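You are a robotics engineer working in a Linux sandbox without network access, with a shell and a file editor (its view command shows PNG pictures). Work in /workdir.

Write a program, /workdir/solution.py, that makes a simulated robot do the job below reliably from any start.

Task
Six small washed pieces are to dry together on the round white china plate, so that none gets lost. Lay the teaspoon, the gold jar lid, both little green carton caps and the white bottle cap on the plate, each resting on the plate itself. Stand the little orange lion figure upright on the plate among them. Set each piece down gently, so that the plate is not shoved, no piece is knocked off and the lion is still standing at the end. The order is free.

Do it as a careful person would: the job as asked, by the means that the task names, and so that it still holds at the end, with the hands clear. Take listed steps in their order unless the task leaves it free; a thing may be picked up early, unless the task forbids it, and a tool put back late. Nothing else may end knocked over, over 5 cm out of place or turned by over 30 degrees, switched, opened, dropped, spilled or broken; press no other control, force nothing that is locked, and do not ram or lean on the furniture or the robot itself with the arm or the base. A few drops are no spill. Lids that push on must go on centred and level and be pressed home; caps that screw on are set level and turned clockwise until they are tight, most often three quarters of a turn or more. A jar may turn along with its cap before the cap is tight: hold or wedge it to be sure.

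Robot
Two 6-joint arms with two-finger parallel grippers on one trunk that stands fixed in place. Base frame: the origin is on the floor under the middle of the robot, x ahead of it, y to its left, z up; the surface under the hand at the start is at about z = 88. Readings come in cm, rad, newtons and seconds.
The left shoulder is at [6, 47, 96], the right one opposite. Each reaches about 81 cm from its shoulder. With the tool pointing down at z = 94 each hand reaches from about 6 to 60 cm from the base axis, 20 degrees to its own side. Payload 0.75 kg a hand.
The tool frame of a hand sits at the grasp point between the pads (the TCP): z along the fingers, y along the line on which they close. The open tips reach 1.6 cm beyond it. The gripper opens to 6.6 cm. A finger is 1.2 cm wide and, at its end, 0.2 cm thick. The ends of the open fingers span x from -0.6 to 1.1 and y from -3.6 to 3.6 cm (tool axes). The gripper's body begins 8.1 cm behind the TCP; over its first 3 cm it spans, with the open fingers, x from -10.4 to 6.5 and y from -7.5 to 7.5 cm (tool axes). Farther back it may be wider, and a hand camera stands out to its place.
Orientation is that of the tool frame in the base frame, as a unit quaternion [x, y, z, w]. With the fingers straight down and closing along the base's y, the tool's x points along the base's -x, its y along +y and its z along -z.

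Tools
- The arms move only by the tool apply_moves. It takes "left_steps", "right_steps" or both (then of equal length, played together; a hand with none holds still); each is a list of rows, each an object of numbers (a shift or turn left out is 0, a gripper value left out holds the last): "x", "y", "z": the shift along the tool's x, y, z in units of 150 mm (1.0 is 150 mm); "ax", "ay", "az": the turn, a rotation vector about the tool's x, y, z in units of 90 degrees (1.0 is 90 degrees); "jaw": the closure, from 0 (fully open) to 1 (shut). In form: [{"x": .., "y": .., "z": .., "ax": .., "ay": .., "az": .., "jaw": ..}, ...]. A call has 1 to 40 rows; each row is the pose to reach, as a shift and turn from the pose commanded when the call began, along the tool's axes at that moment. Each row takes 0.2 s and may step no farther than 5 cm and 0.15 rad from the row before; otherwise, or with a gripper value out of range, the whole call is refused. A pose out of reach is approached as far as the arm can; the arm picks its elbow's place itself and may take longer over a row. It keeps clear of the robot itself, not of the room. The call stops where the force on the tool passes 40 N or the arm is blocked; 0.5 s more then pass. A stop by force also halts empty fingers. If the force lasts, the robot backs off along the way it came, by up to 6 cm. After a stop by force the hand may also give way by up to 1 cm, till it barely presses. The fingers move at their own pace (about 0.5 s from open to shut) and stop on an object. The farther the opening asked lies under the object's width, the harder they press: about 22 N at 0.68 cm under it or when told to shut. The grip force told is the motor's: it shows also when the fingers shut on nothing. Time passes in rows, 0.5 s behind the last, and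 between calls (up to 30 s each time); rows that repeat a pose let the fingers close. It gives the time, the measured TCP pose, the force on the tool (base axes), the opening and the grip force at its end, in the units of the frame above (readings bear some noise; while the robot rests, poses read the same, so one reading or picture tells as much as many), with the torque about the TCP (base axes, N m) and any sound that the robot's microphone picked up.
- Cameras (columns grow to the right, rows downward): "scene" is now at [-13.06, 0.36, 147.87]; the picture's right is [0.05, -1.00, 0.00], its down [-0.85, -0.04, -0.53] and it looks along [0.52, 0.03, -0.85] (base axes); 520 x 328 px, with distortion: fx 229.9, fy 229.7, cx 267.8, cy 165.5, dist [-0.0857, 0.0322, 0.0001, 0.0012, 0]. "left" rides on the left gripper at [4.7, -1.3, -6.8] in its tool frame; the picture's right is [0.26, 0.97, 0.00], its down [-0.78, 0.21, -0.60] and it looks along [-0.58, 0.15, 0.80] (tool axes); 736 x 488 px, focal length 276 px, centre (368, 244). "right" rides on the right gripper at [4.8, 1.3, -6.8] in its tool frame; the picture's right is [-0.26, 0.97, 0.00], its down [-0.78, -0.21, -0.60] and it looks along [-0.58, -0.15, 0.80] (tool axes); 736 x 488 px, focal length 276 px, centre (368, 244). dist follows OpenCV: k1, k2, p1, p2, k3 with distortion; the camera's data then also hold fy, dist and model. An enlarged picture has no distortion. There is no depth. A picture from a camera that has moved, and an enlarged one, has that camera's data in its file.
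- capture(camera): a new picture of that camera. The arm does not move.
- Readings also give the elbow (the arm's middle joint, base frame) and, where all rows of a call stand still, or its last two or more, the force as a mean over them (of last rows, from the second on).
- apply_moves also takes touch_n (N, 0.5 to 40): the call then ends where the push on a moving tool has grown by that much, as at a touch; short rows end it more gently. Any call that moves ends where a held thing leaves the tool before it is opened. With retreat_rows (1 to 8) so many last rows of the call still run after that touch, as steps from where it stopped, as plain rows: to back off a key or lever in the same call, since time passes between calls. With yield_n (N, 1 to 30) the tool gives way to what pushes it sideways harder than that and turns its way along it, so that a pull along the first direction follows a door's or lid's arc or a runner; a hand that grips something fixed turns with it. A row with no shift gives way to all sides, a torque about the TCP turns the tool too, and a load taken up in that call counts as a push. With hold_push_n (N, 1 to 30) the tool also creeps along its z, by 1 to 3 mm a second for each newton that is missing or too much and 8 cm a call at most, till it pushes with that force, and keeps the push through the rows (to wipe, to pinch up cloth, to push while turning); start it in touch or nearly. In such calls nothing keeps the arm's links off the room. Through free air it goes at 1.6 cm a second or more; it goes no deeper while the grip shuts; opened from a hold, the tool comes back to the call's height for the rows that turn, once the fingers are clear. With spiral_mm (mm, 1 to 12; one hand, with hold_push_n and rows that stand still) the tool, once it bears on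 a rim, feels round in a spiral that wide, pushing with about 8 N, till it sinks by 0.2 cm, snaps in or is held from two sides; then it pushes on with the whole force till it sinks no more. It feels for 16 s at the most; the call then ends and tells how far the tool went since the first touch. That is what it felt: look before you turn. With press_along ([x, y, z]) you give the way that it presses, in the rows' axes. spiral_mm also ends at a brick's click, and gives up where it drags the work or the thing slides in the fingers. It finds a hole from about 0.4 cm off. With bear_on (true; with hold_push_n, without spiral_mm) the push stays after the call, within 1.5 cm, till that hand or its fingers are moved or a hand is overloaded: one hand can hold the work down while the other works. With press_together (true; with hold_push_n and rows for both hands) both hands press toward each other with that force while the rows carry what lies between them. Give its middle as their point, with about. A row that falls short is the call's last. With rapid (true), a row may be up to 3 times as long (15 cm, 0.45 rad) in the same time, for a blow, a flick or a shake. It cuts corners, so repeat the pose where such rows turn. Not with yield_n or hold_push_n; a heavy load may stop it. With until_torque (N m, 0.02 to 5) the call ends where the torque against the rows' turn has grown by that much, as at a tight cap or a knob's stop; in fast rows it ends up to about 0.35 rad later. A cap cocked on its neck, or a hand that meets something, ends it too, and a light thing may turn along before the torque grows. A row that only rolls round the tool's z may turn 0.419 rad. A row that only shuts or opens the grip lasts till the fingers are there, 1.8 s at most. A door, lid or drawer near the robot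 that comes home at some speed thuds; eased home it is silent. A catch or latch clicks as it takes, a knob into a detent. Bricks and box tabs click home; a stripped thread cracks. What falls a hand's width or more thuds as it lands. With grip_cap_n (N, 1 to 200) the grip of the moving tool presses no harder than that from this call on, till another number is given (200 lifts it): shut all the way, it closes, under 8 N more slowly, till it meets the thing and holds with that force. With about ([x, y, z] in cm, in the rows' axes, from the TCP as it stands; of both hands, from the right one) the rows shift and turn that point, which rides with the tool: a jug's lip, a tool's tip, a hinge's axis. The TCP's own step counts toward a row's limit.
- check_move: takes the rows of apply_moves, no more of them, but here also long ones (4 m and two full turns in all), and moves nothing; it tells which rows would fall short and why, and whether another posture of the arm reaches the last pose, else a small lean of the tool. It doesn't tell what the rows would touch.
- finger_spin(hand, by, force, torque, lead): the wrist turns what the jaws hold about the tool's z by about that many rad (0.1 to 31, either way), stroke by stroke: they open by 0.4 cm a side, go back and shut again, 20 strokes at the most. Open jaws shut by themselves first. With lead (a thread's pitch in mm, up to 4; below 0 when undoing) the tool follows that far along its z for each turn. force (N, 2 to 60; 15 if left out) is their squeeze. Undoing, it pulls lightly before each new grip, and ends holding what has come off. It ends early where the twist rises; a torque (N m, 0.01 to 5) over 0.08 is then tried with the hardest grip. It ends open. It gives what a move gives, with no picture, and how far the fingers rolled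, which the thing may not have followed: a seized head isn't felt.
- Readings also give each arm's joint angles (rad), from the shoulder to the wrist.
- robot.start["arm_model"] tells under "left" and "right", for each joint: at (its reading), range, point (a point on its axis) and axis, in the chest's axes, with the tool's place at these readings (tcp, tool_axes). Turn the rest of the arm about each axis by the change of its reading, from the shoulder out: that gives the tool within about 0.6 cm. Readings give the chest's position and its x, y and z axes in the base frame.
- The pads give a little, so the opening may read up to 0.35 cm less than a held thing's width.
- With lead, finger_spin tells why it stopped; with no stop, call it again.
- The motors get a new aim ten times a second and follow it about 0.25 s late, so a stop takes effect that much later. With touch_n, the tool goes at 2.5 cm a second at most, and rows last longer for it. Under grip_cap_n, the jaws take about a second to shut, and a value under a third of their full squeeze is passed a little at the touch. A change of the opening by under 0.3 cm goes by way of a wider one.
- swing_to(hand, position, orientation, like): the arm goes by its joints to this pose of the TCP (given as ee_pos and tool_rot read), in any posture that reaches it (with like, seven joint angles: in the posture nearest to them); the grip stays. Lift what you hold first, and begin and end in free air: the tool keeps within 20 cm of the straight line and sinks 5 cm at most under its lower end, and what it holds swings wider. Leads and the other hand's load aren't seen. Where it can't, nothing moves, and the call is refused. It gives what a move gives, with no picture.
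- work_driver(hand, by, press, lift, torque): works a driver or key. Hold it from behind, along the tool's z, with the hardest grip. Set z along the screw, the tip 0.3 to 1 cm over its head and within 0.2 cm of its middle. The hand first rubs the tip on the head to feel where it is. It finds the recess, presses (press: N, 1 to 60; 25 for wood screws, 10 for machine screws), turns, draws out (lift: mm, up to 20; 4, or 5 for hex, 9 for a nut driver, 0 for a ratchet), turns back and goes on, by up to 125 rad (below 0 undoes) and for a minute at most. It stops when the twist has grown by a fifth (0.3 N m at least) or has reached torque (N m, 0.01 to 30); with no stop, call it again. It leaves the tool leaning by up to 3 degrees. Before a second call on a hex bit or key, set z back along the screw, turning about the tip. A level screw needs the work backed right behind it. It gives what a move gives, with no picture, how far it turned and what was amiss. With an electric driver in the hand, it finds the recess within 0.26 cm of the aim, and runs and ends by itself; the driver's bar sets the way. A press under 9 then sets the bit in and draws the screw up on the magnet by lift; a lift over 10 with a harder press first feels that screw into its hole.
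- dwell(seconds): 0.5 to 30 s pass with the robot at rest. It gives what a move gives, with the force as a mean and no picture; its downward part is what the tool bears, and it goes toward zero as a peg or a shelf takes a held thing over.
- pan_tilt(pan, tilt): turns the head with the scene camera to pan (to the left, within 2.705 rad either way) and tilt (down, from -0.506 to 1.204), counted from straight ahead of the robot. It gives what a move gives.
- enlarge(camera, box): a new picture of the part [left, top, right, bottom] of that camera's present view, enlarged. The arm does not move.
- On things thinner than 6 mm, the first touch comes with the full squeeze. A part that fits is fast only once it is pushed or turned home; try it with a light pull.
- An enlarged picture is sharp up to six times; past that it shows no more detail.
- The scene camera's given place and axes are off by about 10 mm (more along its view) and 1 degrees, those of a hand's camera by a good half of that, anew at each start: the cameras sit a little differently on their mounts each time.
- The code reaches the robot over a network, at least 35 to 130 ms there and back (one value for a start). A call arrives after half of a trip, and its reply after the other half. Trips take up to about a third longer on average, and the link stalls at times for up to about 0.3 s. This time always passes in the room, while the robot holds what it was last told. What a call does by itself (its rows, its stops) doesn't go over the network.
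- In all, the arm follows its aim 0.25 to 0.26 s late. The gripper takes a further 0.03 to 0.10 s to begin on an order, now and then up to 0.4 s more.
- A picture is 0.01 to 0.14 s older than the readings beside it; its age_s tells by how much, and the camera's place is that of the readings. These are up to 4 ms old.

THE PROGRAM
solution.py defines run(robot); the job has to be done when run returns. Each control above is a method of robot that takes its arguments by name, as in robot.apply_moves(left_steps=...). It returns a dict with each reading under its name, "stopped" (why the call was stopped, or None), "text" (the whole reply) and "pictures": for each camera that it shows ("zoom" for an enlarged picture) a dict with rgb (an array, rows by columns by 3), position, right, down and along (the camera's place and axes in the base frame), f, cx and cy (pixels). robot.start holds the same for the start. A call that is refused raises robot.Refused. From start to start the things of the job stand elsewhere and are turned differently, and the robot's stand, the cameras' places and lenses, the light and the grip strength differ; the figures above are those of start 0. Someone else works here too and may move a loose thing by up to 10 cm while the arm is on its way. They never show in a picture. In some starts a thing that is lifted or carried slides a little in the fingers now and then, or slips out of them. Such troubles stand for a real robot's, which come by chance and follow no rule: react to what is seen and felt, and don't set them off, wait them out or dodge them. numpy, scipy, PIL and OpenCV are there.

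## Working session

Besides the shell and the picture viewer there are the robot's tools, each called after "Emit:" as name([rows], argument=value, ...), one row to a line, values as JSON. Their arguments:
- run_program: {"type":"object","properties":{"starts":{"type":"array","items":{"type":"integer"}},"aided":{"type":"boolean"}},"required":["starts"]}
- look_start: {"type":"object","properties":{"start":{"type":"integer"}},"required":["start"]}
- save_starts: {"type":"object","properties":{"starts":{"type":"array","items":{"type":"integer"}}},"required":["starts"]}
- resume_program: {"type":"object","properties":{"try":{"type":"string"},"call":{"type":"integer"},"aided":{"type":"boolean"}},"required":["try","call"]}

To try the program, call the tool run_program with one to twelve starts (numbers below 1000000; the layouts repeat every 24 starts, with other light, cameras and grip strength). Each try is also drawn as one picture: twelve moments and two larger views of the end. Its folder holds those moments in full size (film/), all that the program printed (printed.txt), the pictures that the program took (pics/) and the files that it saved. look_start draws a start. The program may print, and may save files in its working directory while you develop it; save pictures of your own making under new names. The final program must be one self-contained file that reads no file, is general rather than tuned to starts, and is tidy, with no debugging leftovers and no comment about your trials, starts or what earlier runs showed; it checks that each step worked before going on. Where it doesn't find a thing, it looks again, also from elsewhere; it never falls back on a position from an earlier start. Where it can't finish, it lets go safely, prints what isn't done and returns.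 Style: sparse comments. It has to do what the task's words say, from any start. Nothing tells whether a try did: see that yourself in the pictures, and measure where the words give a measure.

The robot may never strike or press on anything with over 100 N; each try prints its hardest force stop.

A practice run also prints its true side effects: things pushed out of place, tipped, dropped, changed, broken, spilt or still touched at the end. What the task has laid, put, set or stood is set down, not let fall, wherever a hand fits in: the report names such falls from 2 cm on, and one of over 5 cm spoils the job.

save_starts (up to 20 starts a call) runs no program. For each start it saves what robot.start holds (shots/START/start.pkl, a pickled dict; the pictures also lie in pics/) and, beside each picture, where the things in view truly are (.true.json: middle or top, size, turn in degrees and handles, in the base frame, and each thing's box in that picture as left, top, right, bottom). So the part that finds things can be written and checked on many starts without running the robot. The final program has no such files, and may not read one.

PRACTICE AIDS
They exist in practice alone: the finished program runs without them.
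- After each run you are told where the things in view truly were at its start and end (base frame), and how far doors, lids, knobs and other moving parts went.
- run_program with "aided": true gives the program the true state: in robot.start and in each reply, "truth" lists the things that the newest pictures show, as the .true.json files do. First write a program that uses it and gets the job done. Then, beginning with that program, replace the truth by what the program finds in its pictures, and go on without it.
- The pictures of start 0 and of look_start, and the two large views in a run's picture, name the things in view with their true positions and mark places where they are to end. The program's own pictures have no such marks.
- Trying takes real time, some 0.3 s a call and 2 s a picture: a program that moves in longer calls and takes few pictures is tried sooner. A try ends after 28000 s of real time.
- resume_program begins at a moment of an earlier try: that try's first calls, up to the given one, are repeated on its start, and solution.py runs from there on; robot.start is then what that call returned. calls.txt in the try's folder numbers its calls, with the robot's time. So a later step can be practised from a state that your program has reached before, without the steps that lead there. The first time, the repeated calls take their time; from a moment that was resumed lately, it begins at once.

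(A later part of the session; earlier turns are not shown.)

View /workdir/m_hand.png

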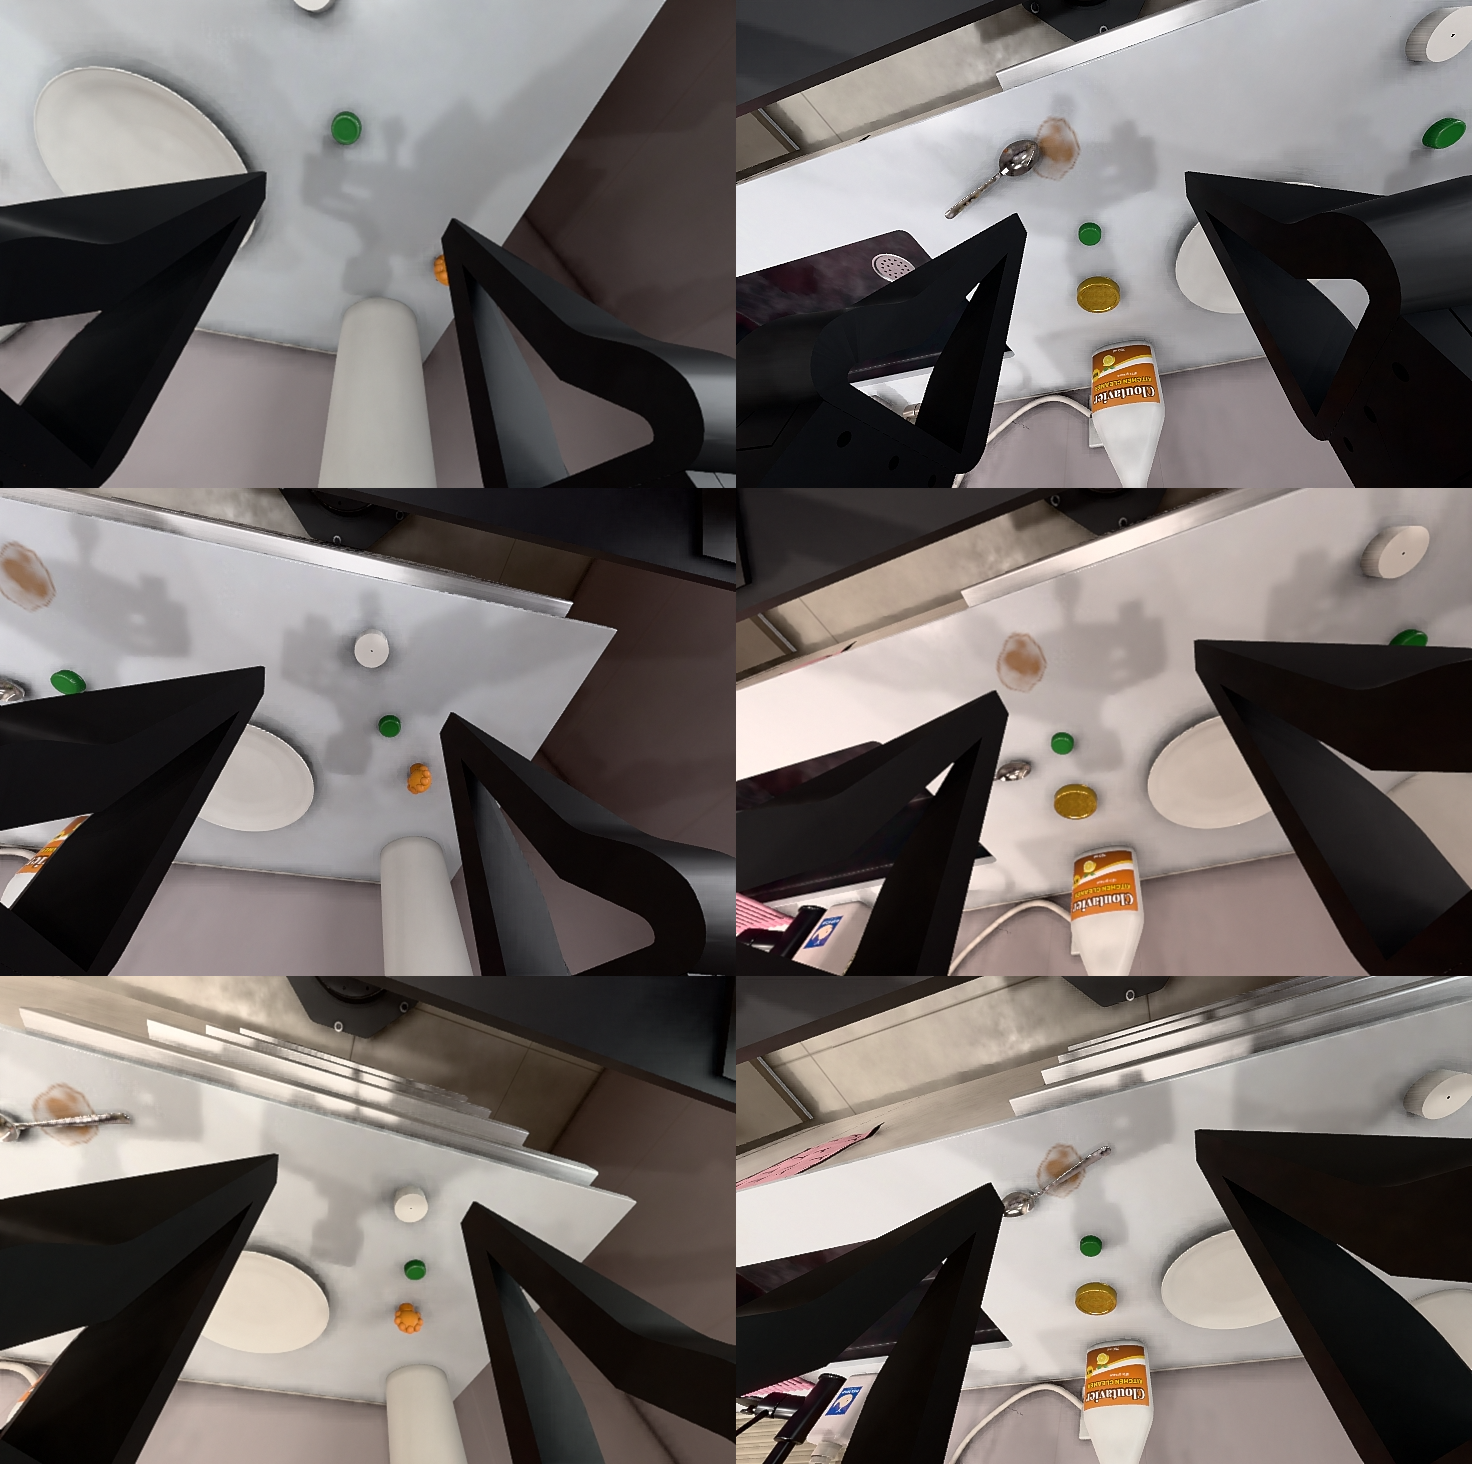

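```bash
cd /workdir; python3 - <<'E'
import json,glob,pickle,sys,numpy as np
from scipy.spatial.transform import Rotation as Rt
np.set_printoptions(precision=2,suppress=True,linewidth=200)
for s in range(24):
    st=pickle.load(open(f'shots/{s}/start.pkl','rb'))
    o=f'{s:2d} '
    for h in ['left','right']:
        p=st['pictures'][h]
        R=Rt.from_quat(st[h+'_tool_rot']).as_matrix(); t=np.array(st[h+'_ee_pos'])
        o+=f"{R.T@(p['position']-t)} r{R.T@p['right']} a{R.T@p['along']} f{p['f']} {p['cx']} {p['cy']} {'dist' in p}| "
    print(o, st['pictures']['scene']['f'], st['left_finger_gap'], st['right_finger_gap'])
E
```

```text
 0 [ 4.86 -1.18 -6.87] r[0.26 0.97 0.  ] a[-0.58  0.15  0.8 ] f275.6 368.0 244.0 False| [ 4.73  1.24 -6.87] r[-0.26  0.97  0.  ] a[-0.58 -0.15  0.8 ] f275.6 368.0 244.0 False|  229.9 6.56 6.6
 1 [ 4.69 -1.27 -6.85] r[0.26 0.97 0.  ] a[-0.58  0.15  0.8 ] f275.6 368.0 244.0 False| [ 4.79  1.29 -6.89] r[-0.26  0.97 -0.  ] a[-0.58 -0.15  0.8 ] f275.6 368.0 244.0 False|  215.9 6.58 6.58
 2 [ 4.8  -1.35 -6.85] r[0.26 0.97 0.  ] a[-0.58  0.15  0.8 ] f275.6 368.0 244.0 False| [ 4.73  1.32 -6.89] r[-0.26  0.97 -0.  ] a[-0.58 -0.15  0.8 ] f275.6 368.0 244.0 False|  270.7 6.62 6.61
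 3 [ 4.78 -1.32 -6.85] r[ 0.26  0.97 -0.  ] a[-0.58  0.15  0.8 ] f275.6 368.0 244.0 False| [ 4.7   1.27 -6.83] r[-0.26  0.97 -0.  ] a[-0.58 -0.15  0.8 ] f275.6 368.0 244.0 False|  250.6 6.62 6.57
 4 [ 4.85 -1.25 -6.84] r[ 0.26  0.97 -0.  ] a[-0.58  0.15  0.8 ] f275.6 368.0 244.0 False| [ 4.71  1.26 -6.86] r[-0.26  0.97  0.  ] a[-0.57 -0.15  0.8 ] f275.6 368.0 244.0 False|  246.5 6.59 6.61
 5 [ 4.8  -1.34 -6.84] r[ 0.26  0.97 -0.  ] a[-0.58  0.15  0.8 ] f275.6 368.0 244.0 False| [ 4.75  1.34 -6.84] r[-0.26  0.97 -0.  ] a[-0.58 -0.15  0.8 ] f275.6 368.0 244.0 False|  225.5 6.58 6.6
 6 [ 4.82 -1.39 -6.86] r[ 0.26  0.97 -0.  ] a[-0.58  0.15  0.8 ] f275.6 368.0 244.0 False| [ 4.75  1.35 -6.88] r[-0.26  0.97  0.  ] a[-0.58 -0.15  0.8 ] f275.6 368.0 244.0 False|  276.0 6.6 6.63
 7 [ 4.68 -1.15 -6.85] r[ 0.26  0.97 -0.  ] a[-0.58  0.15  0.8 ] f275.6 368.0 244.0 False| [ 4.79  1.2  -6.88] r[-0.26  0.97 -0.  ] a[-0.58 -0.15  0.8 ] f275.6 368.0 244.0 False|  231.1 6.58 6.6
 8 [ 4.7  -1.33 -6.84] r[0.25 0.97 0.  ] a[-0.58  0.15  0.8 ] f275.6 368.0 244.0 False| [ 4.78  1.3  -6.82] r[-0.26  0.97  0.  ] a[-0.58 -0.15  0.8 ] f275.6 368.0 244.0 False|  282.7 6.59 6.62
 9 [ 4.86 -1.29 -6.87] r[0.26 0.97 0.  ] a[-0.58  0.15  0.8 ] f275.6 368.0 244.0 False| [ 4.7   1.3  -6.89] r[-0.26  0.97  0.  ] a[-0.58 -0.15  0.8 ] f275.6 368.0 244.0 False|  261.5 6.59 6.59
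10 [ 4.7  -1.21 -6.83] r[ 0.26  0.97 -0.  ] a[-0.58  0.15  0.8 ] f275.6 368.0 244.0 False| [ 4.79  1.2  -6.87] r[-0.26  0.97 -0.  ] a[-0.58 -0.15  0.8 ] f275.6 368.0 244.0 False|  285.7 6.6 6.61
11 [ 4.7  -1.22 -6.87] r[ 0.26  0.97 -0.  ] a[-0.57  0.15  0.8 ] f275.6 368.0 244.0 False| [ 4.81  1.23 -6.84] r[-0.26  0.97 -0.  ] a[-0.58 -0.15  0.8 ] f275.6 368.0 244.0 False|  266.3 6.61 6.6
12 [ 4.57 -1.29 -6.53] r[0.26 0.97 0.  ] a[-0.58  0.15  0.8 ] f275.6 368.0 244.0 False| [ 4.74  1.31 -6.86] r[-0.26  0.97  0.  ] a[-0.58 -0.15  0.8 ] f275.6 368.0 244.0 False|  286.1 6.58 6.62
13 [ 4.65 -1.18 -6.87] r[ 0.25  0.97 -0.  ] a[-0.58  0.15  0.8 ] f275.6 368.0 244.0 False| [ 4.8   1.21 -6.88] r[-0.26  0.97 -0.  ] a[-0.58 -0.15  0.8 ] f275.6 368.0 244.0 False|  267.2 6.62 6.61
14 [ 4.69 -1.3  -6.82] r[ 0.26  0.97 -0.  ] a[-0.58  0.15  0.8 ] f275.6 368.0 244.0 False| [ 4.8   1.29 -6.82] r[-0.25  0.97  0.  ] a[-0.58 -0.15  0.8 ] f275.6 368.0 244.0 False|  234.9 6.58 6.61
15 [ 4.88 -1.25 -6.85] r[0.26 0.97 0.  ] a[-0.58  0.15  0.8 ] f275.6 368.0 244.0 False| [ 4.68  1.28 -6.86] r[-0.26  0.97  0.  ] a[-0.58 -0.15  0.8 ] f275.6 368.0 244.0 False|  296.0 6.57 6.58
16 [ 4.67 -1.34 -6.84] r[ 0.26  0.97 -0.  ] a[-0.58  0.15  0.8 ] f275.6 368.0 244.0 False| [ 4.79  1.29 -6.86] r[-0.26  0.97  0.  ] a[-0.58 -0.16  0.8 ] f275.6 368.0 244.0 False|  273.5 6.61 6.61
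17 [ 4.69 -1.37 -6.9 ] r[0.25 0.97 0.  ] a[-0.58  0.15  0.8 ] f275.6 368.0 244.0 False| [ 4.8   1.31 -6.88] r[-0.26  0.97  0.  ] a[-0.58 -0.15  0.8 ] f275.6 368.0 244.0 False|  220.3 6.6 6.6
18 [ 4.71 -1.35 -6.85] r[ 0.26  0.97 -0.  ] a[-0.58  0.15  0.8 ] f275.6 368.0 244.0 False| [ 4.77  1.32 -6.85] r[-0.26  0.97  0.  ] a[-0.58 -0.15  0.8 ] f275.6 368.0 244.0 False|  275.1 6.62 6.6
19 [ 4.86 -1.28 -6.83] r[ 0.26  0.97 -0.  ] a[-0.58  0.15  0.8 ] f275.6 368.0 244.0 False| [ 4.69  1.24 -6.86] r[-0.26  0.97 -0.  ] a[-0.57 -0.15  0.8 ] f275.6 368.0 244.0 False|  285.8 6.59 6.62
20 [ 4.69 -1.33 -6.86] r[ 0.26  0.97 -0.  ] a[-0.58  0.16  0.8 ] f275.6 368.0 244.0 False| [ 4.8   1.32 -6.85] r[-0.26  0.97 -0.  ] a[-0.58 -0.15  0.8 ] f275.6 368.0 244.0 False|  232.7 6.6 6.6
21 [ 4.74 -1.13 -6.86] r[ 0.26  0.97 -0.  ] a[-0.58  0.15  0.8 ] f275.6 368.0 244.0 False| [ 4.74  1.2  -6.87] r[-0.26  0.97 -0.  ] a[-0.58 -0.15  0.8 ] f275.6 368.0 244.0 False|  273.1 6.6 6.58
22 [ 4.82 -1.3  -6.83] r[ 0.26  0.97 -0.  ] a[-0.57  0.15  0.8 ] f275.6 368.0 244.0 False| [ 4.71  1.3  -6.86] r[-0.26  0.97  0.  ] a[-0.58 -0.15  0.8 ] f275.6 368.0 244.0 False|  251.2 6.59 6.59
23 [ 4.73 -1.13 -6.88] r[ 0.26  0.97 -0.  ] a[-0.58  0.16  0.8 ] f275.6 368.0 244.0 False| [ 4.81  1.18 -6.87] r[-0.26  0.97  0.  ] a[-0.58 -0.15  0.8 ] f275.6 368.0 244.0 False|  292.7 6.58 6.62
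```

Emit:
look_start(start=13)

```text
time_s: 0.0
left_ee_pos: [26.93, 10.77, 107.07]
left_tool_rot: [0.001, 1.0, 0.005, -0.002]
left_ft_force: [-0.2, -0.8, 0.2]
left_wrist_torque: [0.01, -0.01, 0.0]
left_finger_gap: 6.62
left_grasp_force: 0.0
left_joint angles: [1.047, 0.216, 0.0, 1.253, 0.0, 1.684, 1.044]
left_elbow: [12.24, 36.5, 123.82]
right_ee_pos: [35.06, -22.72, 107.09]
right_tool_rot: [-0.001, 1.0, -0.003, -0.005]
right_ft_force: [-0.2, 0.2, 0.7]
right_wrist_torque: [0.01, 0.01, 0.01]
right_finger_gap: 6.61
right_grasp_force: 0.1
right_joint angles: [0.695, 0.075, 0.0, 1.443, 0.003, 1.637, 0.693]
right_elbow: [12.49, -41.99, 125.42]
chest position: [-0.0, -0.01, 96.02]
chest axes: [[1.0, 0.0, 0.0], [0.0, 1.0, 0.0], [0.0, 0.0, 1.0]]
head pan, tilt: [0.044, 0.908]
pictures: runs/003_start13/pics/000_scene.png, runs/003_start13/pics/000_right.png, runs/003_start13/pics/000_left.png
```

```bash
cd /workdir; cat > solution.py <<'E'
import numpy as np, pickle, time
from scipy.spatial.transform import Rotation as Rt

def run(robot):
    print([a for a in dir(robot) if not a.startswith('_')])
    log=[]
    def keep(tag,r):
        log.append((tag,r))
        print(tag,{k:v for k,v in r.items() if k not in('pictures','text','truth','arm_model')}, list(r.get('pictures',{}).keys()))
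        return r
    keep('start',robot.start)
    r=keep('cap',robot.capture(camera='left'))
    print(r['text'])
    r=keep('move',robot.apply_moves(left_steps=[{'jaw':0.25}]*3,right_steps=[{'jaw':0.25}]*3))
    print(r['text'])
    for j in (0.5,0.75,1.0,0.0):
        r=keep('jaw',robot.apply_moves(left_steps=[{'jaw':j}]*3,right_steps=[{'jaw':j}]*3))
    r=keep('enl',robot.enlarge(camera='left',box=[200,100,560,340]))
    print(r['text'], {k:v for k,v in r['pictures']['zoom'].items() if k!='rgb'}, r['pictures']['zoom']['rgb'].shape)
    r=robot.check_move(left_steps=[{'x':-2.0}]); print(r)
    r=robot.check_move(left_steps=[{'x':-1.0}]); print(r)
    r=keep('pt',robot.pan_tilt(pan=0.0,tilt=0.8))
    r=keep('sw',robot.swing_to(hand='left',position=[30,35,112],orientation=[0,1,0,0]))
    print(r['text'])
    r=keep('sw',robot.swing_to(hand='right',position=[30,-40,112],orientation=[0,1,0,0]))
    r=keep('dw',robot.dwell(seconds=0.5))
    r=keep('cap',robot.capture(camera='scene'))
    r=keep('enl',robot.enlarge(camera='scene',box=[130,110,390,274]))
    print(r['text'], {k:v for k,v in r['pictures']['zoom'].items() if k!='rgb'}, r['pictures']['zoom']['rgb'].shape)
    pickle.dump(log,open('log.pkl','wb'))
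E
```

```text
(no output)
```

Emit:
run_program(starts=[0], aided=true)

```text
start 0: the program ran to its end; ended at 14 s after 15 calls; force stops 0; side effects: none; picture: runs/004_start0/film.png
truly, at the start (base frame, cm): teaspoon middle [28.8, -32.9, 88.7], turned -41.0 degrees; side plate middle [42.0, -6.0, 89.0], turned -171.0 degrees; lid middle [50.0, -22.0, 88.7], turned -90.0 degrees; lid middle [39.0, 16.0, 88.5], turned -90.0 degrees; lid middle [40.0, -20.0, 88.5], turned -90.0 degrees; washing-up liquid cap middle [30.0, 12.0, 88.9], turned -90.0 degrees; lion straw topper middle [57.4, 3.8, 90.0], turned 34.0 degrees; top linen unit drawer middle [42.1, 4.1, 77.2], slid to 0.0 (shut 0.0, open 38.5); spray bottle trigger middle [65.0, -18.3, 110.5], turned to -0.0 degrees (shut 0.0, open 20.0); spray bottle middle [65.0, -22.0, 101.5], turned -90.0 degrees; kitchen roll middle [65.0, 26.0, 99.5], turned -90.0 degrees
truly, at the end (base frame, cm): teaspoon middle [28.8, -32.9, 88.7], turned -41.0 degrees; side plate middle [42.0, -6.0, 89.0], turned -171.0 degrees; lid middle [50.0, -22.0, 88.7], turned -90.0 degrees; lid middle [39.0, 16.0, 88.5], turned -90.0 degrees; lid middle [40.0, -20.0, 88.5], turned -90.0 degrees; washing-up liquid cap middle [30.0, 12.0, 88.9], turned -90.0 degrees; lion straw topper middle [57.4, 3.8, 90.0], turned 34.0 degrees; heater temperature dial middle [44.8, -46.5, 143.0], turned to 0.0 degrees (shut -45.0, open 45.0); kitchen roll middle [65.0, 26.0, 99.5], turned -90.0 degrees; pure water lever middle [64.0, -52.7, 93.0], turned to 0.0 degrees (shut 0.0, open 80.0); spray bottle trigger middle [65.0, -18.3, 110.5], turned to -0.0 degrees (shut 0.0, open 20.0); spray bottle middle [65.0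, -22.0, 101.5], turned -90.0 degrees; filtered water lever middle [64.0, -60.4, 93.0], turned to 0.0 degrees (shut 0.0, open 80.0)
truly, parts that move: top linen unit drawer slides from 0 (shut) to 385 (open) mm: 0 at the start, 0 to 0 on the way, 0 at the end; spray bottle trigger turns from 0 (shut) to 20 (open) degrees: -0 at the start, -0 to -0 on the way, -0 at the end; pure water lever turns from 0 (shut) to 80 (open) degrees: 0 at the start, 0 to 0 on the way, 0 at the end; filtered water lever turns from 0 (shut) to 80 (open) degrees: 0 at the start, 0 to 0 on the way, 0 at the end; heater temperature dial turns from -45 (shut) to 45 (open) degrees: 0 at the start, 0 to 0 on the way, 0 at the end
ue: [-0.23, 0.14, -0.05]
right_finger_gap: 6.59
right_grasp_force: 0.1
right_joint angles: [0.869, 0.096, 0.0, 1.253, 0.002, 1.803, 0.867]
right_elbow: [11.52, -40.27, 125.22]
chest position: [0.0, -0.01, 96.0]
chest axes: [[1.0, 0.0001, 0.0], [-0.0001, 1.0, 0.0], [0.0, 0.0, 1.0]]
head pan, tilt: [0.002, 0.801]
sw {'stopped': None, 'time_s': 12.3, 'left_ee_pos': [30.28, 34.8, 111.36], 'left_tool_rot': [-0.001, 1.0, 0.006, -0.012], 'left_ft_force': [9.0, -5.7, 7.7], 'left_wrist_torque': [0.05, 0.35, -0.01], 'left_finger_gap': 6.61, 'left_grasp_force': 0.0, 'left_joint angles': [0.464, -0.258, 0.0, 1.669, 0.0, 1.759, 0.466], 'left_elbow': [4.27, 47.54, 126.47], 'right_ee_pos': [30.26, -39.81, 111.51], 'right_tool_rot': [0.001, 1.0, -0.003, -0.01], 'right_ft_force': [10.6, 4.6, 9.9], 'right_wrist_torque': [-0.17, 0.41, -0.01], 'right_finger_gap': 6.59, 'right_grasp_force': 0.1, 'right_joint angles': [0.288, -0.321, 0.0, 1.719, 0.002, 1.766, 0.288], 'right_elbow': [2.33, -47.96, 126.2], 'chest position': [0.0, -0.01, 96.0], 'chest axes': [[1.0, 0.0, 0.0], [0.0, 1.0, 0.0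], [0.0, 0.0, 1.0]], 'head pan, tilt': [0.002, 0.801]} []
dw {'stopped': None, 'time_s': 13.4, 'left_ee_pos': [30.27, 34.81, 111.35], 'left_tool_rot': [-0.001, 1.0, 0.006, -0.012], 'left_ft_force': [9.4, -5.7, 6.4], 'left_mean force': [9.4, -5.89, 7.04], 'left_wrist_torque': [0.05, 0.3, 0.04], 'left_finger_gap': 6.61, 'left_grasp_force': 0.1, 'left_joint angles': [0.464, -0.258, 0.0, 1.669, 0.0, 1.758, 0.466], 'left_elbow': [4.27, 47.54, 126.47], 'right_ee_pos': [30.26, -39.89, 111.47], 'right_tool_rot': [0.002, 1.0, -0.003, -0.011], 'right_ft_force': [9.3, 3.8, 8.4], 'right_mean force': [10.64, 4.68, 9.47], 'right_wrist_torque': [-0.18, 0.41, -0.03], 'right_finger_gap': 6.59, 'right_grasp_force': 0.0, 'right_joint angles': [0.284, -0.321, 0.0, 1.721, 0.002, 1.765, 0.286], 'right_elbow': [2.39, -48.13, 126.24], 'chest position': [0.0, -0.01, 96.0], 'chest axes': [[1.0, 0.0, 0.0], [0.0, 1.0, 0.0], [0.0, 0.0, 1.0]], 'head pan, tilt': [0.002, 0.801]} []
cap {'stopped': None, 'taken': ''} ['scene']
enl {'stopped': None, '1.92 times; it has an f, cx and cy of its own': ''} ['zoom']
1.92 times; it has an f, cx and cy of its own {'position': array([-1.159e+01,  1.000e-02,  1.497e+02]), 'right': array([ 9.e-04, -1.e+00,  0.e+00]), 'down': array([-7.179e-01, -7.000e-04, -6.962e-01]), 'along': array([ 6.962e-01,  6.000e-04, -7.179e-01]), 'f': 440.3, 'cx': 276.8, 'cy': 110.0, 'age_s': 0.125} (327, 520, 3)
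```

```bash
cd /workdir; ls -R runs/004_start0 | head -70; cut -c1-700 runs/004_start0/printed.txt | head -70; cat runs/004_start0/calls.txt
```

```text
runs/004_start0:
calls.txt
film
film.png
log.pkl
pics
printed.txt
solution.py

runs/004_start0/film:
00_0s.png
01_0s.png
02_5s.png
03_5s.png
04_5s.png
05_11s.png
06_11s.png
07_13s.png
08_13s.png
09_13s.png
10_14s.png
11_14s.png

runs/004_start0/pics:
000_left.json
000_left.png
000_right.json
000_right.png
000_scene.json
000_scene.png
001_left.json
001_left.png
008_zoom.json
008_zoom.png
016_scene.json
016_scene.png
017_zoom.json
017_zoom.png
['Refused', 'start']
start {'stopped': None, 'time_s': 0.0, 'left_ee_pos': [28.76, 4.14, 106.97], 'left_tool_rot': [0.0, 1.0, 0.007, -0.004], 'left_ft_force': [-1.5, 1.0, -0.5], 'left_wrist_torque': [-0.09, -0.01, -0.04], 'left_finger_gap': 6.56, 'left_grasp_force': 0.2, 'left_joint angles': [1.084, 0.51, 0.0, 0.803, 0.0, 1.845, 1.082], 'left_elbow': [15.09, 29.52, 119.48], 'right_ee_pos': [30.49, -18.09, 111.87], 'right_tool_rot': [0.0, 1.0, -0.004, -0.003], 'right_ft_force': [0.6, -0.4, 0.1], 'right_wrist_torque': [0.02, 0.0, 0.0], 'right_finger_gap': 6.6, 'right_grasp_force': 0.0, 'right_joint angles': [0.867, 0.096, 0.0, 1.253, 0.0, 1.803, 0.867], 'right_elbow': [11.52, -40.27, 125.22], 'chest position': [0.
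cap {'stopped': None, 'taken': ''} ['left']
taken
move {'stopped': None, 'time_s': 1.4, 'left_ee_pos': [28.75, 4.13, 106.96], 'left_tool_rot': [0.0, 1.0, 0.007, -0.004], 'left_ft_force': [2.4, -4.3, 2.4], 'left_mean force': [1.83, -4.56, 3.07], 'left_wrist_torque': [0.29, 0.04, 0.04], 'left_finger_gap': 5.0, 'left_grasp_force': 0.1, 'left_joint angles': [1.082, 0.51, 0.0, 0.803, 0.0, 1.845, 1.082], 'left_elbow': [15.09, 29.52, 119.48], 'right_ee_pos': [30.48, -18.06, 111.86], 'right_tool_rot': [-0.001, 1.0, -0.003, -0.003], 'right_ft_force': [4.6, 6.2, 6.7], 'right_mean force': [4.14, 4.77, 5.32], 'right_wrist_torque': [-0.28, 0.37, 0.05], 'right_finger_gap': 4.99, 'right_grasp_force': 0.1, 'right_joint angles': [0.867, 0.096, 0.0, 1.255, 0
time_s: 1.4
left_ee_pos: [28.75, 4.13, 106.96]
left_tool_rot: [0.0, 1.0, 0.007, -0.004]
left_ft_force: [2.4, -4.3, 2.4]
left_mean force: [1.83, -4.56, 3.07]
left_wrist_torque: [0.29, 0.04, 0.04]
left_finger_gap: 5.0
left_grasp_force: 0.1
left_joint angles: [1.082, 0.51, 0.0, 0.803, 0.0, 1.845, 1.082]
left_elbow: [15.09, 29.52, 119.48]
right_ee_pos: [30.48, -18.06, 111.86]
right_tool_rot: [-0.001, 1.0, -0.003, -0.003]
right_ft_force: [4.6, 6.2, 6.7]
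right_mean force: [4.14, 4.77, 5.32]
right_wrist_torque: [-0.28, 0.37, 0.05]
right_finger_gap: 4.99
right_grasp_force: 0.1
right_joint angles: [0.867, 0.096, 0.0, 1.255, 0.002, 1.801, 0.867]
right_elbow: [11.52, -40.27, 125.22]
left joints allow a turn about the tool's z of: [4.014, -1.92]
right joints allow a turn about the tool's z of: [2.094, -3.84]
chest position: [0.0, -0.01, 96.0]
chest axes: [[1.0, 0.0, 0.0], [0.0, 1.0, 0.0], [0.0, 0.0, 1.0]]
head pan, tilt: [0.047, 1.018]
jaw {'stopped': None, 'time_s': 2.8, 'left_ee_pos': [28.72, 4.21, 107.12], 'left_tool_rot': [0.0, 1.0, 0.008, -0.004], 'left_ft_force': [-10.2, 17.7, -11.8], 'left_mean force': [-8.03, 14.34, -9.35], 'left_wrist_torque': [-0.31, -0.17, -0.01], 'left_finger_gap': 3.28, 'left_grasp_force': 0.0, 'left_joint angles': [1.082, 0.51, 0.0, 0.798, 0.0, 1.852, 1.082], 'left_elbow': [15.09, 29.52, 119.48], 'right_ee_pos': [30.46, -18.05, 111.86], 'right_tool_rot': [-0.001, 1.0, -0.003, -0.003], 'right_ft_force': [-0.9, 0.4, -0.4], 'right_mean force': [0.49, 0.68, 0.23], 'right_wrist_torque': [0.01, -0.19, -0.03], 'right_finger_gap': 3.28, 'right_grasp_force': 0.0, 'right_joint angles': [0.869, 0.096, 0
jaw {'stopped': None, 'time_s': 4.1, 'left_ee_pos': [28.74, 4.1, 107.09], 'left_tool_rot': [0.0, 1.0, 0.005, -0.004], 'left_ft_force': [3.6, -7.2, 6.3], 'left_mean force': [0.99, -2.29, 2.51], 'left_wrist_torque': [0.32, 0.08, 0.03], 'left_finger_gap': 1.7, 'left_grasp_force': 0.1, 'left_joint angles': [1.082, 0.51, 0.0, 0.798, 0.002, 1.847, 1.082], 'left_elbow': [15.09, 29.52, 119.48], 'right_ee_pos': [30.45, -18.04, 111.86], 'right_tool_rot': [-0.001, 1.0, -0.003, -0.003], 'right_ft_force': [-1.4, 0.7, -0.5], 'right_mean force': [-0.71, -0.17, -1.31], 'right_wrist_torque': [-0.02, -0.14, -0.03], 'right_finger_gap':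 1.69, 'right_grasp_force': 0.0, 'right_joint angles': [0.869, 0.096, 0.0, 1
jaw {'stopped': None, 'time_s': 5.5, 'left_ee_pos': [28.75, 4.1, 107.09], 'left_tool_rot': [0.0, 1.0, 0.005, -0.004], 'left_ft_force': [-1.9, 4.8, -2.5], 'left_mean force': [-1.82, 2.49, -1.19], 'left_wrist_torque': [-0.18, -0.08, 0.05], 'left_finger_gap': 0.0, 'left_grasp_force': 17.2, 'left_joint angles': [1.082, 0.51, 0.0, 0.798, 0.002, 1.847, 1.082], 'left_elbow': [15.09, 29.52, 119.48], 'right_ee_pos': [30.45, -18.05, 111.89], 'right_tool_rot': [-0.001, 1.0, -0.003, -0.003], 'right_ft_force': [5.0, 7.4, 7.5], 'right_mean force': [-0.44, 0.51, 0.42], 'right_wrist_torque': [-0.37, 0.31, -0.03], 'right_finger_gap': 0.01, 'right_grasp_force': 17.7, 'right_joint angles': [0.869, 0.096, 0.0, 
jaw {'stopped': None, 'time_s': 7.9, 'left_ee_pos': [28.75, 4.1, 107.1], 'left_tool_rot': [0.0, 1.0, 0.005, -0.004], 'left_ft_force': [-4.0, 5.1, -3.7], 'left_mean force': [-3.16, 5.57, -3.61], 'left_wrist_torque': [-0.2, -0.08, -0.05], 'left_finger_gap': 6.61, 'left_grasp_force': 0.2, 'left_joint angles': [1.082, 0.51, 0.0, 0.798, 0.002, 1.848, 1.082], 'left_elbow': [15.09, 29.52, 119.48], 'right_ee_pos': [30.48, -18.08, 111.9], 'right_tool_rot': [-0.001, 1.0, -0.004, -0.003], 'right_ft_force': [-3.7, -5.1, -4.7], 'right_mean force': [-1.81, -2.48, -2.63], 'right_wrist_torque': [0.28, -0.11, 0.01], 'right_finger_gap': 6.59, 'right_grasp_force': 0.1, 'right_joint angles': [0.869, 0.096, 0.0,
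enl {'stopped': None, '2.03 times; it has an f, cx and cy of its own': ''} ['zoom']
2.03 times; it has an f, cx and cy of its own {'position': array([ 23.97,   2.85, 113.99]), 'right': array([-0.2562,  0.9666,  0.0117]), 'down': array([0.7797, 0.1995, 0.5935]), 'along': array([ 0.5713,  0.1611, -0.8047]), 'f': 560.4, 'cx': 343.6, 'cy': 292.8, 'age_s': 0.11} (488, 736, 3)
{'stopped': None, 'text': 'left hand would fall short: row 1 (row 1: the arm is stretched; short by 23.6 cm and 0.0 rad; no clear posture reaches the last pose from here)', 'left hand would fall short': 'row 1 (row 1: the arm is stretched; short by 23.6 cm and 0.0 rad; no clear posture reaches the last pose from here)', 'truth': [{'name': 'teaspoon', 'centre': [28.8, -32.9, 88.7], 'size': [14.0, 2.9, 1.4], 'yaw': -41.0, 'tilt': 0, 'foot_top_z': [88.0, 89.4], 'handles': [[27.3, -31.6, 88.7]]}, {'name': 'side plate', 'centre': [42.0, -6.0, 89.0], 'size': [20.0, 19.7, 2.0], 'yaw': -171.0, 'tilt': 0, 'foot_top_z': [88.0, 90.0]}, {'name': 'lid', 'centre': [50.0, -22.0, 88.7], 'size': [6.1, 6.1, 1
{'stopped': None, 'text': 'left hand would fall short: row 1 (row 1: the arm is stretched; short by 8.6 cm and 0.0 rad; no clear posture reaches the last pose from here; it does with the tool turned by [-0.367, -0.367, 0.0] rad about the base axes)', 'left hand would fall short': 'row 1 (row 1: the arm is stretched; short by 8.6 cm and 0.0 rad; no clear posture reaches the last pose from here; it does with the tool turned by [-0.367, -0.367, 0.0] rad about the base axes)', 'truth': [{'name': 'teaspoon', 'centre': [28.8, -32.9, 88.7], 'size': [14.0, 2.9, 1.4], 'yaw': -41.0, 'tilt': 0, 'foot_top_z': [88.0, 89.4], 'handles': [[27.3, -31.6, 88.7]]}, {'name': 'side plate', 'centre': [42.0, -6.0, 
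pt {'stopped': None, 'time_s': 9.2, 'left_ee_pos': [28.76, 4.1, 107.1], 'left_tool_rot': [0.0, 1.0, 0.005, -0.004], 'left_ft_force': [-2.7, 4.2, -3.0], 'left_wrist_torque': [-0.14, -0.07, -0.01], 'left_finger_gap': 6.61, 'left_grasp_force': 0.0, 'left_joint angles': [1.082, 0.51, 0.0, 0.798, 0.002, 1.848, 1.082], 'left_elbow': [15.09, 29.52, 119.48], 'right_ee_pos': [30.44, -18.04, 111.9], 'right_tool_rot': [-0.001, 1.0, -0.003, -0.003], 'right_ft_force': [2.5, 4.1, 4.8], 'right_wrist_torque': [-0.23, 0.09, -0.01], 'right_finger_gap': 6.59, 'right_grasp_force': 0.1, 'right_joint angles': [0.869, 0.096, 0.0, 1.253, 0.002, 1.803, 0.867], 'right_elbow': [11.52, -40.27, 125.22], 'chest position'
sw {'stopped': None, 'time_s': 10.9, 'left_ee_pos': [30.31, 34.72, 111.42], 'left_tool_rot': [0.0, 1.0, 0.005, -0.011], 'left_ft_force': [9.7, -5.7, 9.4], 'left_wrist_torque': [0.07, 0.37, 0.01], 'left_finger_gap': 6.61, 'left_grasp_force': 0.0, 'left_joint angles': [0.468, -0.257, 0.0, 1.665, 0.0, 1.759, 0.466], 'left_elbow': [4.32, 47.63, 126.38], 'right_ee_pos': [30.42, -18.05, 111.89], 'right_tool_rot': [-0.001, 1.0, -0.003, -0.003], 'right_ft_force': [1.0, 2.8, 3.4], 'right_wrist_torque': [-0.23, 0.14, -0.05], 'right_finger_gap': 6.59, 'right_grasp_force': 0.1, 'right_joint angles': [0.869, 0.096, 0.0, 1.253, 0.002, 1.803, 0.867], 'right_elbow': [11.52, -40.27, 125.22], 'chest position'
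time_s: 10.9
left_ee_pos: [30.31, 34.72, 111.42]
left_tool_rot: [0.0, 1.0, 0.005, -0.011]
left_ft_force: [9.7, -5.7, 9.4]
left_wrist_torque: [0.07, 0.37, 0.01]
left_finger_gap: 6.61
left_grasp_force: 0.0
left_joint angles: [0.468, -0.257, 0.0, 1.665, 0.0, 1.759, 0.466]
left_elbow: [4.32, 47.63, 126.38]
right_ee_pos: [30.42, -18.05, 111.89]
right_tool_rot: [-0.001, 1.0, -0.003, -0.003]
right_ft_force: [1.0, 2.8, 3.4]
right_wrist_torque: [-0.23, 0.14, -0.05]
right_finger_gap: 6.59
right_grasp_force: 0.1
right_joint angles: [0.869, 0.096, 0.0, 1.253, 0.002, 1.803, 0.867]
right_elbow: [11.52, -40.27, 125.22]
chest position: [0.0, -0.01, 96.0]
chest axes: [[1.0, 0.0001, 0.0], [-0.0001, 1.0, 0.0], [0.0, 0.0, 1.0]]
head pan, tilt: [0.002, 0.801]
sw {'stopped': None, 'time_s': 12.3, 'left_ee_pos': [30.28, 34.8, 111.36], 'left_tool_rot': [-0.001, 1.0, 0.006, -0.012], 'left_ft_force': [9.0, -5.7, 7.7], 'left_wrist_torque': [0.05, 0.35, -0.01], 'left_finger_gap': 6.61, 'left_grasp_force': 0.0, 'left_joint angles': [0.464, -0.258, 0.0, 1.669, 0.0, 1.759, 0.466], 'left_elbow': [4.27, 47.54, 126.47], 'right_ee_pos': [30.26, -39.81, 111.51], 'right_tool_rot': [0.001, 1.0, -0.003, -0.01], 'right_ft_force': [10.6, 4.6, 9.9], 'right_wrist_torque': [-0.17, 0.41, -0.01], 'right_finger_gap': 6.59, 'right_grasp_force': 0.1, 'right_joint angles': [0.288, -0.321, 0.0, 1.719, 0.002, 1.766, 0.288], 'right_elbow': [2.33, -47.96, 126.2], 'chest position
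dw {'stopped': None, 'time_s': 13.4, 'left_ee_pos': [30.27, 34.81, 111.35], 'left_tool_rot': [-0.001, 1.0, 0.006, -0.012], 'left_ft_force': [9.4, -5.7, 6.4], 'left_mean force': [9.4, -5.89, 7.04], 'left_wrist_torque': [0.05, 0.3, 0.04], 'left_finger_gap': 6.61, 'left_grasp_force': 0.1, 'left_joint angles': [0.464, -0.258, 0.0, 1.669, 0.0, 1.758, 0.466], 'left_elbow': [4.27, 47.54, 126.47], 'right_ee_pos': [30.26, -39.89, 111.47], 'right_tool_rot': [0.002, 1.0, -0.003, -0.011], 'right_ft_force': [9.3, 3.8, 8.4], 'right_mean force': [10.64, 4.68, 9.47], 'right_wrist_torque': [-0.18, 0.41, -0.03], 'right_finger_gap': 6.59, 'right_grasp_force': 0.0, 'right_joint angles': [0.284, -0.321, 0.0, 1.7
cap {'stopped': None, 'taken': ''} ['scene']
enl {'stopped': None, '1.92 times; it has an f, cx and cy of its own': ''} ['zoom']
1.92 times; it has an f, cx and cy of its own {'position': array([-1.159e+01,  1.000e-02,  1.497e+02]), 'right': array([ 9.e-04, -1.e+00,  0.e+00]), 'down': array([-7.179e-01, -7.000e-04, -6.962e-01]), 'along': array([ 6.962e-01,  6.000e-04, -7.179e-01]), 'f': 440.3, 'cx': 276.8, 'cy': 110.0, 'age_s': 0.125} (327, 520, 3)
1 0.1 s capture
2 1.4 s apply_moves
3 2.8 s apply_moves
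4 4.1 s apply_moves
5 5.5 s apply_moves
6 7.9 s apply_moves
7 7.9 s enlarge
8 8.0 s check_move
9 8.0 s check_move
10 9.2 s pan_tilt
11 10.9 s swing_to
12 12.3 s swing_to
13 13.4 s dwell
14 13.4 s capture
15 13.5 s enlarge
```

View /workdir/runs/004_start0/film.png

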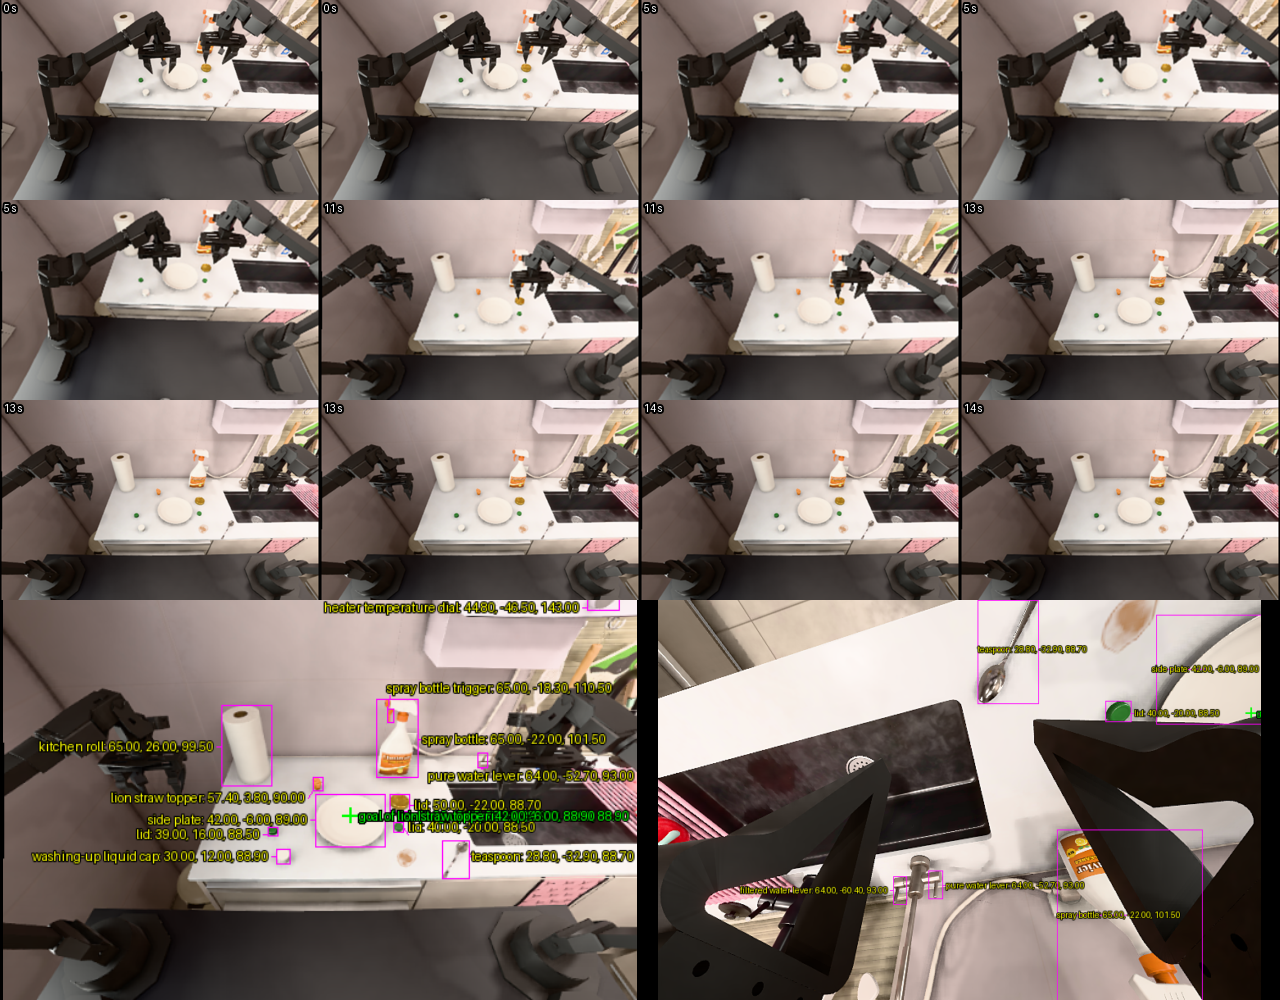

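View /workdir/runs/004_start0/pics/017_zoom.png

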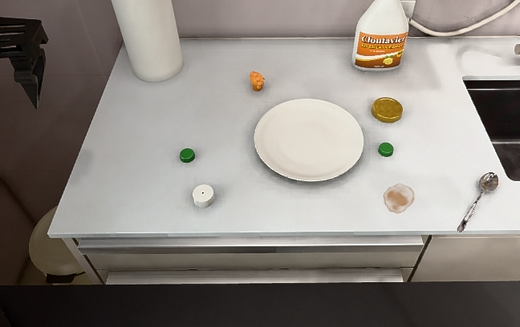

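View /workdir/runs/004_start0/pics/008_zoom.png

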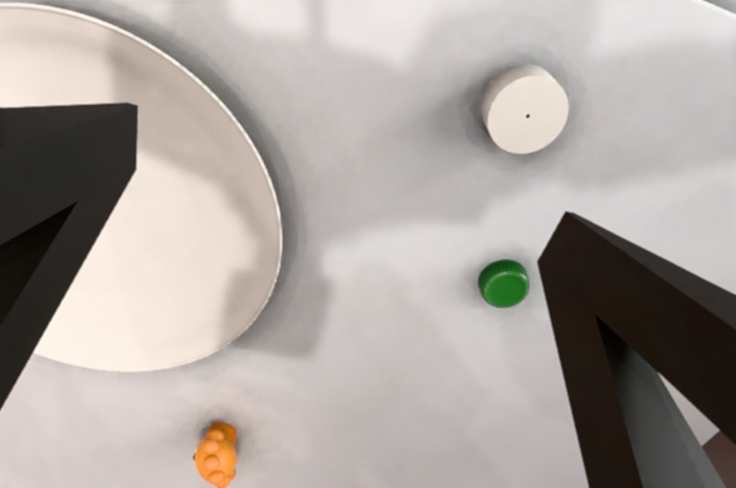

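```bash
cd /workdir; mkdir -p dev; cat > dev/base.py <<'E'
import numpy as np, pickle, time, math
from scipy.spatial.transform import Rotation as Rt

def tool(heading, lean=0.0):
    """heading: direction in which the camera looks / the tool leans"""
    R0=np.diag([-1.,1.,-1.])
    return Rt.from_euler('z',heading).as_matrix()@Rt.from_euler('y',-lean).as_matrix()@R0

class Ex:
    def __init__(s,robot):
        s.robot=robot; s.r=robot.start; s.log=[]
        s.cmd={h:s.pose(h) for h in('left','right')}
        s.jaw={'left':0,'right':0}
    def pose(s,h):
        return np.array(s.r[h+'_ee_pos']),Rt.from_quat(s.r[h+'_tool_rot']).as_matrix()
    def swing(s,h,p,R):
        s.r=s.robot.swing_to(hand=h,position=[float(v) for v in p],orientation=[float(v) for v in Rt.from_matrix(R).as_quat()])
        s.cmd[h]=(np.array(p,float),R)
    def go(s,h,p,R=None,jaw=None,step=3.0,hold=1,**kw):
        p0,R0=s.cmd[h]; p=np.array(p,float); R=R0 if R is None else R
        d=R0.T@(p-p0); w=Rt.from_matrix(R0.T@R).as_rotvec()
        n=max(1,int(np.ceil(max(np.linalg.norm(d)/step,np.linalg.norm(w)/0.14))))
        rows=[]
        for i in list(range(1,n+1))+[n]*hold:
            a=d*i/n/15; b=w*i/n/(np.pi/2)
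            row=dict(x=a[0],y=a[1],z=a[2],ax=b[0],ay=b[1],az=b[2])
            if jaw is not None: row['jaw']=jaw
            rows.append({k:float(v) for k,v in row.items()})
        s.r=s.robot.apply_moves(**{h+'_steps':rows},**kw)
        s.cmd[h]=(p,R)
        if s.r['stopped'] or 'short' in s.r['text']: print('STOP',s.r['stopped'],[l for l in s.r['text'].split('\n') if 'short' in l])
        return s.r
    def note(s,tag,h,r=None):
        e=dict(tag=tag,h=h,cmd=s.cmd[h],read={k:v for k,v in s.r.items() if k not in('pictures','truth')})
        if r is not None:
            e['pic']=list(r['pictures'].values())[0]; e['truth']=r.get('truth')
        s.log.append(e); return e
    def snap(s,tag,h,cam=None,box=None):
        cam=cam or h
        r=s.robot.capture(camera=cam) if box is None else s.robot.enlarge(camera=cam,box=[float(v) for v in box])
        return s.note(tag,h,r)
    def save(s):
        pickle.dump(s.log,open('log.pkl','wb'))
def project(pic,P):
    d=np.asarray(P,float)-pic['position']
    z=d@pic['along']
    return np.stack([pic['cx']+pic['f']*(d@pic['right'])/z,pic['cy']+pic.get('fy',pic['f'])*(d@pic['down'])/z],-1)
E
cat > dev/ex1.py <<'E'
def run(robot):
    e=Ex(robot)
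    robot.pan_tilt(pan=0.0,tilt=0.8)
    e.swing('left',[28,35,112],tool(-0.4)); e.swing('right',[28,-38,112],tool(0.4))
    sc=e.snap('scene','left','scene')
    for t in sc['truth']:
        if t['name'] in('teaspoon','side plate','lid','washing-up liquid cap','lion straw topper'):
            u,v=project(sc['pic'],t['centre']); w=44
            e.snap('zoom '+t['name'],'left','scene',[u-w,v-w*0.63,u+w,v+w*0.63])
    # gripper's shape
    along=np.array([36.6,0,-24.7]); along/=np.linalg.norm(along)
    z=np.array([0,-1.,0])
    for k,y in enumerate((along,np.cross(z,along),-np.cross(z,along))):
        R=np.stack([np.cross(y,z),y,z],1)
        try:
            e.swing('left',[25,-8,125],R)
        except robot.Refused as ex:
            print('refused',k,ex); continue
        e.r=robot.dwell(seconds=0.5)
        u,v=project(sc['pic'],[25,3,125]); w=80
        e.snap('shape','left','scene',[u-w*1.1,v-w*0.8,u+w*1.1,v+w*0.8])
    e.swing('left',[28,20,112],tool(-0.7))
    for h,sg in(('left',1),('right',-1)):
        for j in (0,0.2,0.4,0.6,0.8,0.95):
            e.go(h,e.cmd[h][0],jaw=j,hold=3); e.snap('jaw',h)
        e.go(h,e.cmd[h][0],jaw=0,hold=3)
        for p,hd,ln in [((30,14,108),-.8,0),((33,12,104),-.8,0),((36,8,102),-.8,0),((33,12,104),-.8,0),((33,12,104),-.4,0),((33,12,104),0,0),((33,12,104),-1.4,0),((33,12,104),-.8,0),
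                        ((33,12,104),-.8,.25),((33,12,104),-.8,.5),((38,6,100),-.8,.5),((44,0,100),-.8,.5),((38,6,100),-.8,.25),((36,8,100),-.8,0),((36,8,98),-.8,0),((36,8,100),-.8,0),((28,14,108),-.8,0)]:
            p=np.array(p,float); 
            if sg<0: p[1]=-p[1]-10
            e.go(h,p,tool(hd*sg,ln),hold=2); x=e.snap('pose',h)
            m,R=e.pose(h)
            print(h,p,hd,ln,'off',np.round(m-p,2),np.round(np.degrees(Rt.from_matrix(R@e.cmd[h][1].T).as_rotvec()),2),e.r[h+'_ft_force'])
        e.go(h,[28,35*sg,112],tool(-.4*sg))
    e.save()
E
cat dev/base.py dev/ex1.py > solution.py
```

```text
(no output)
```

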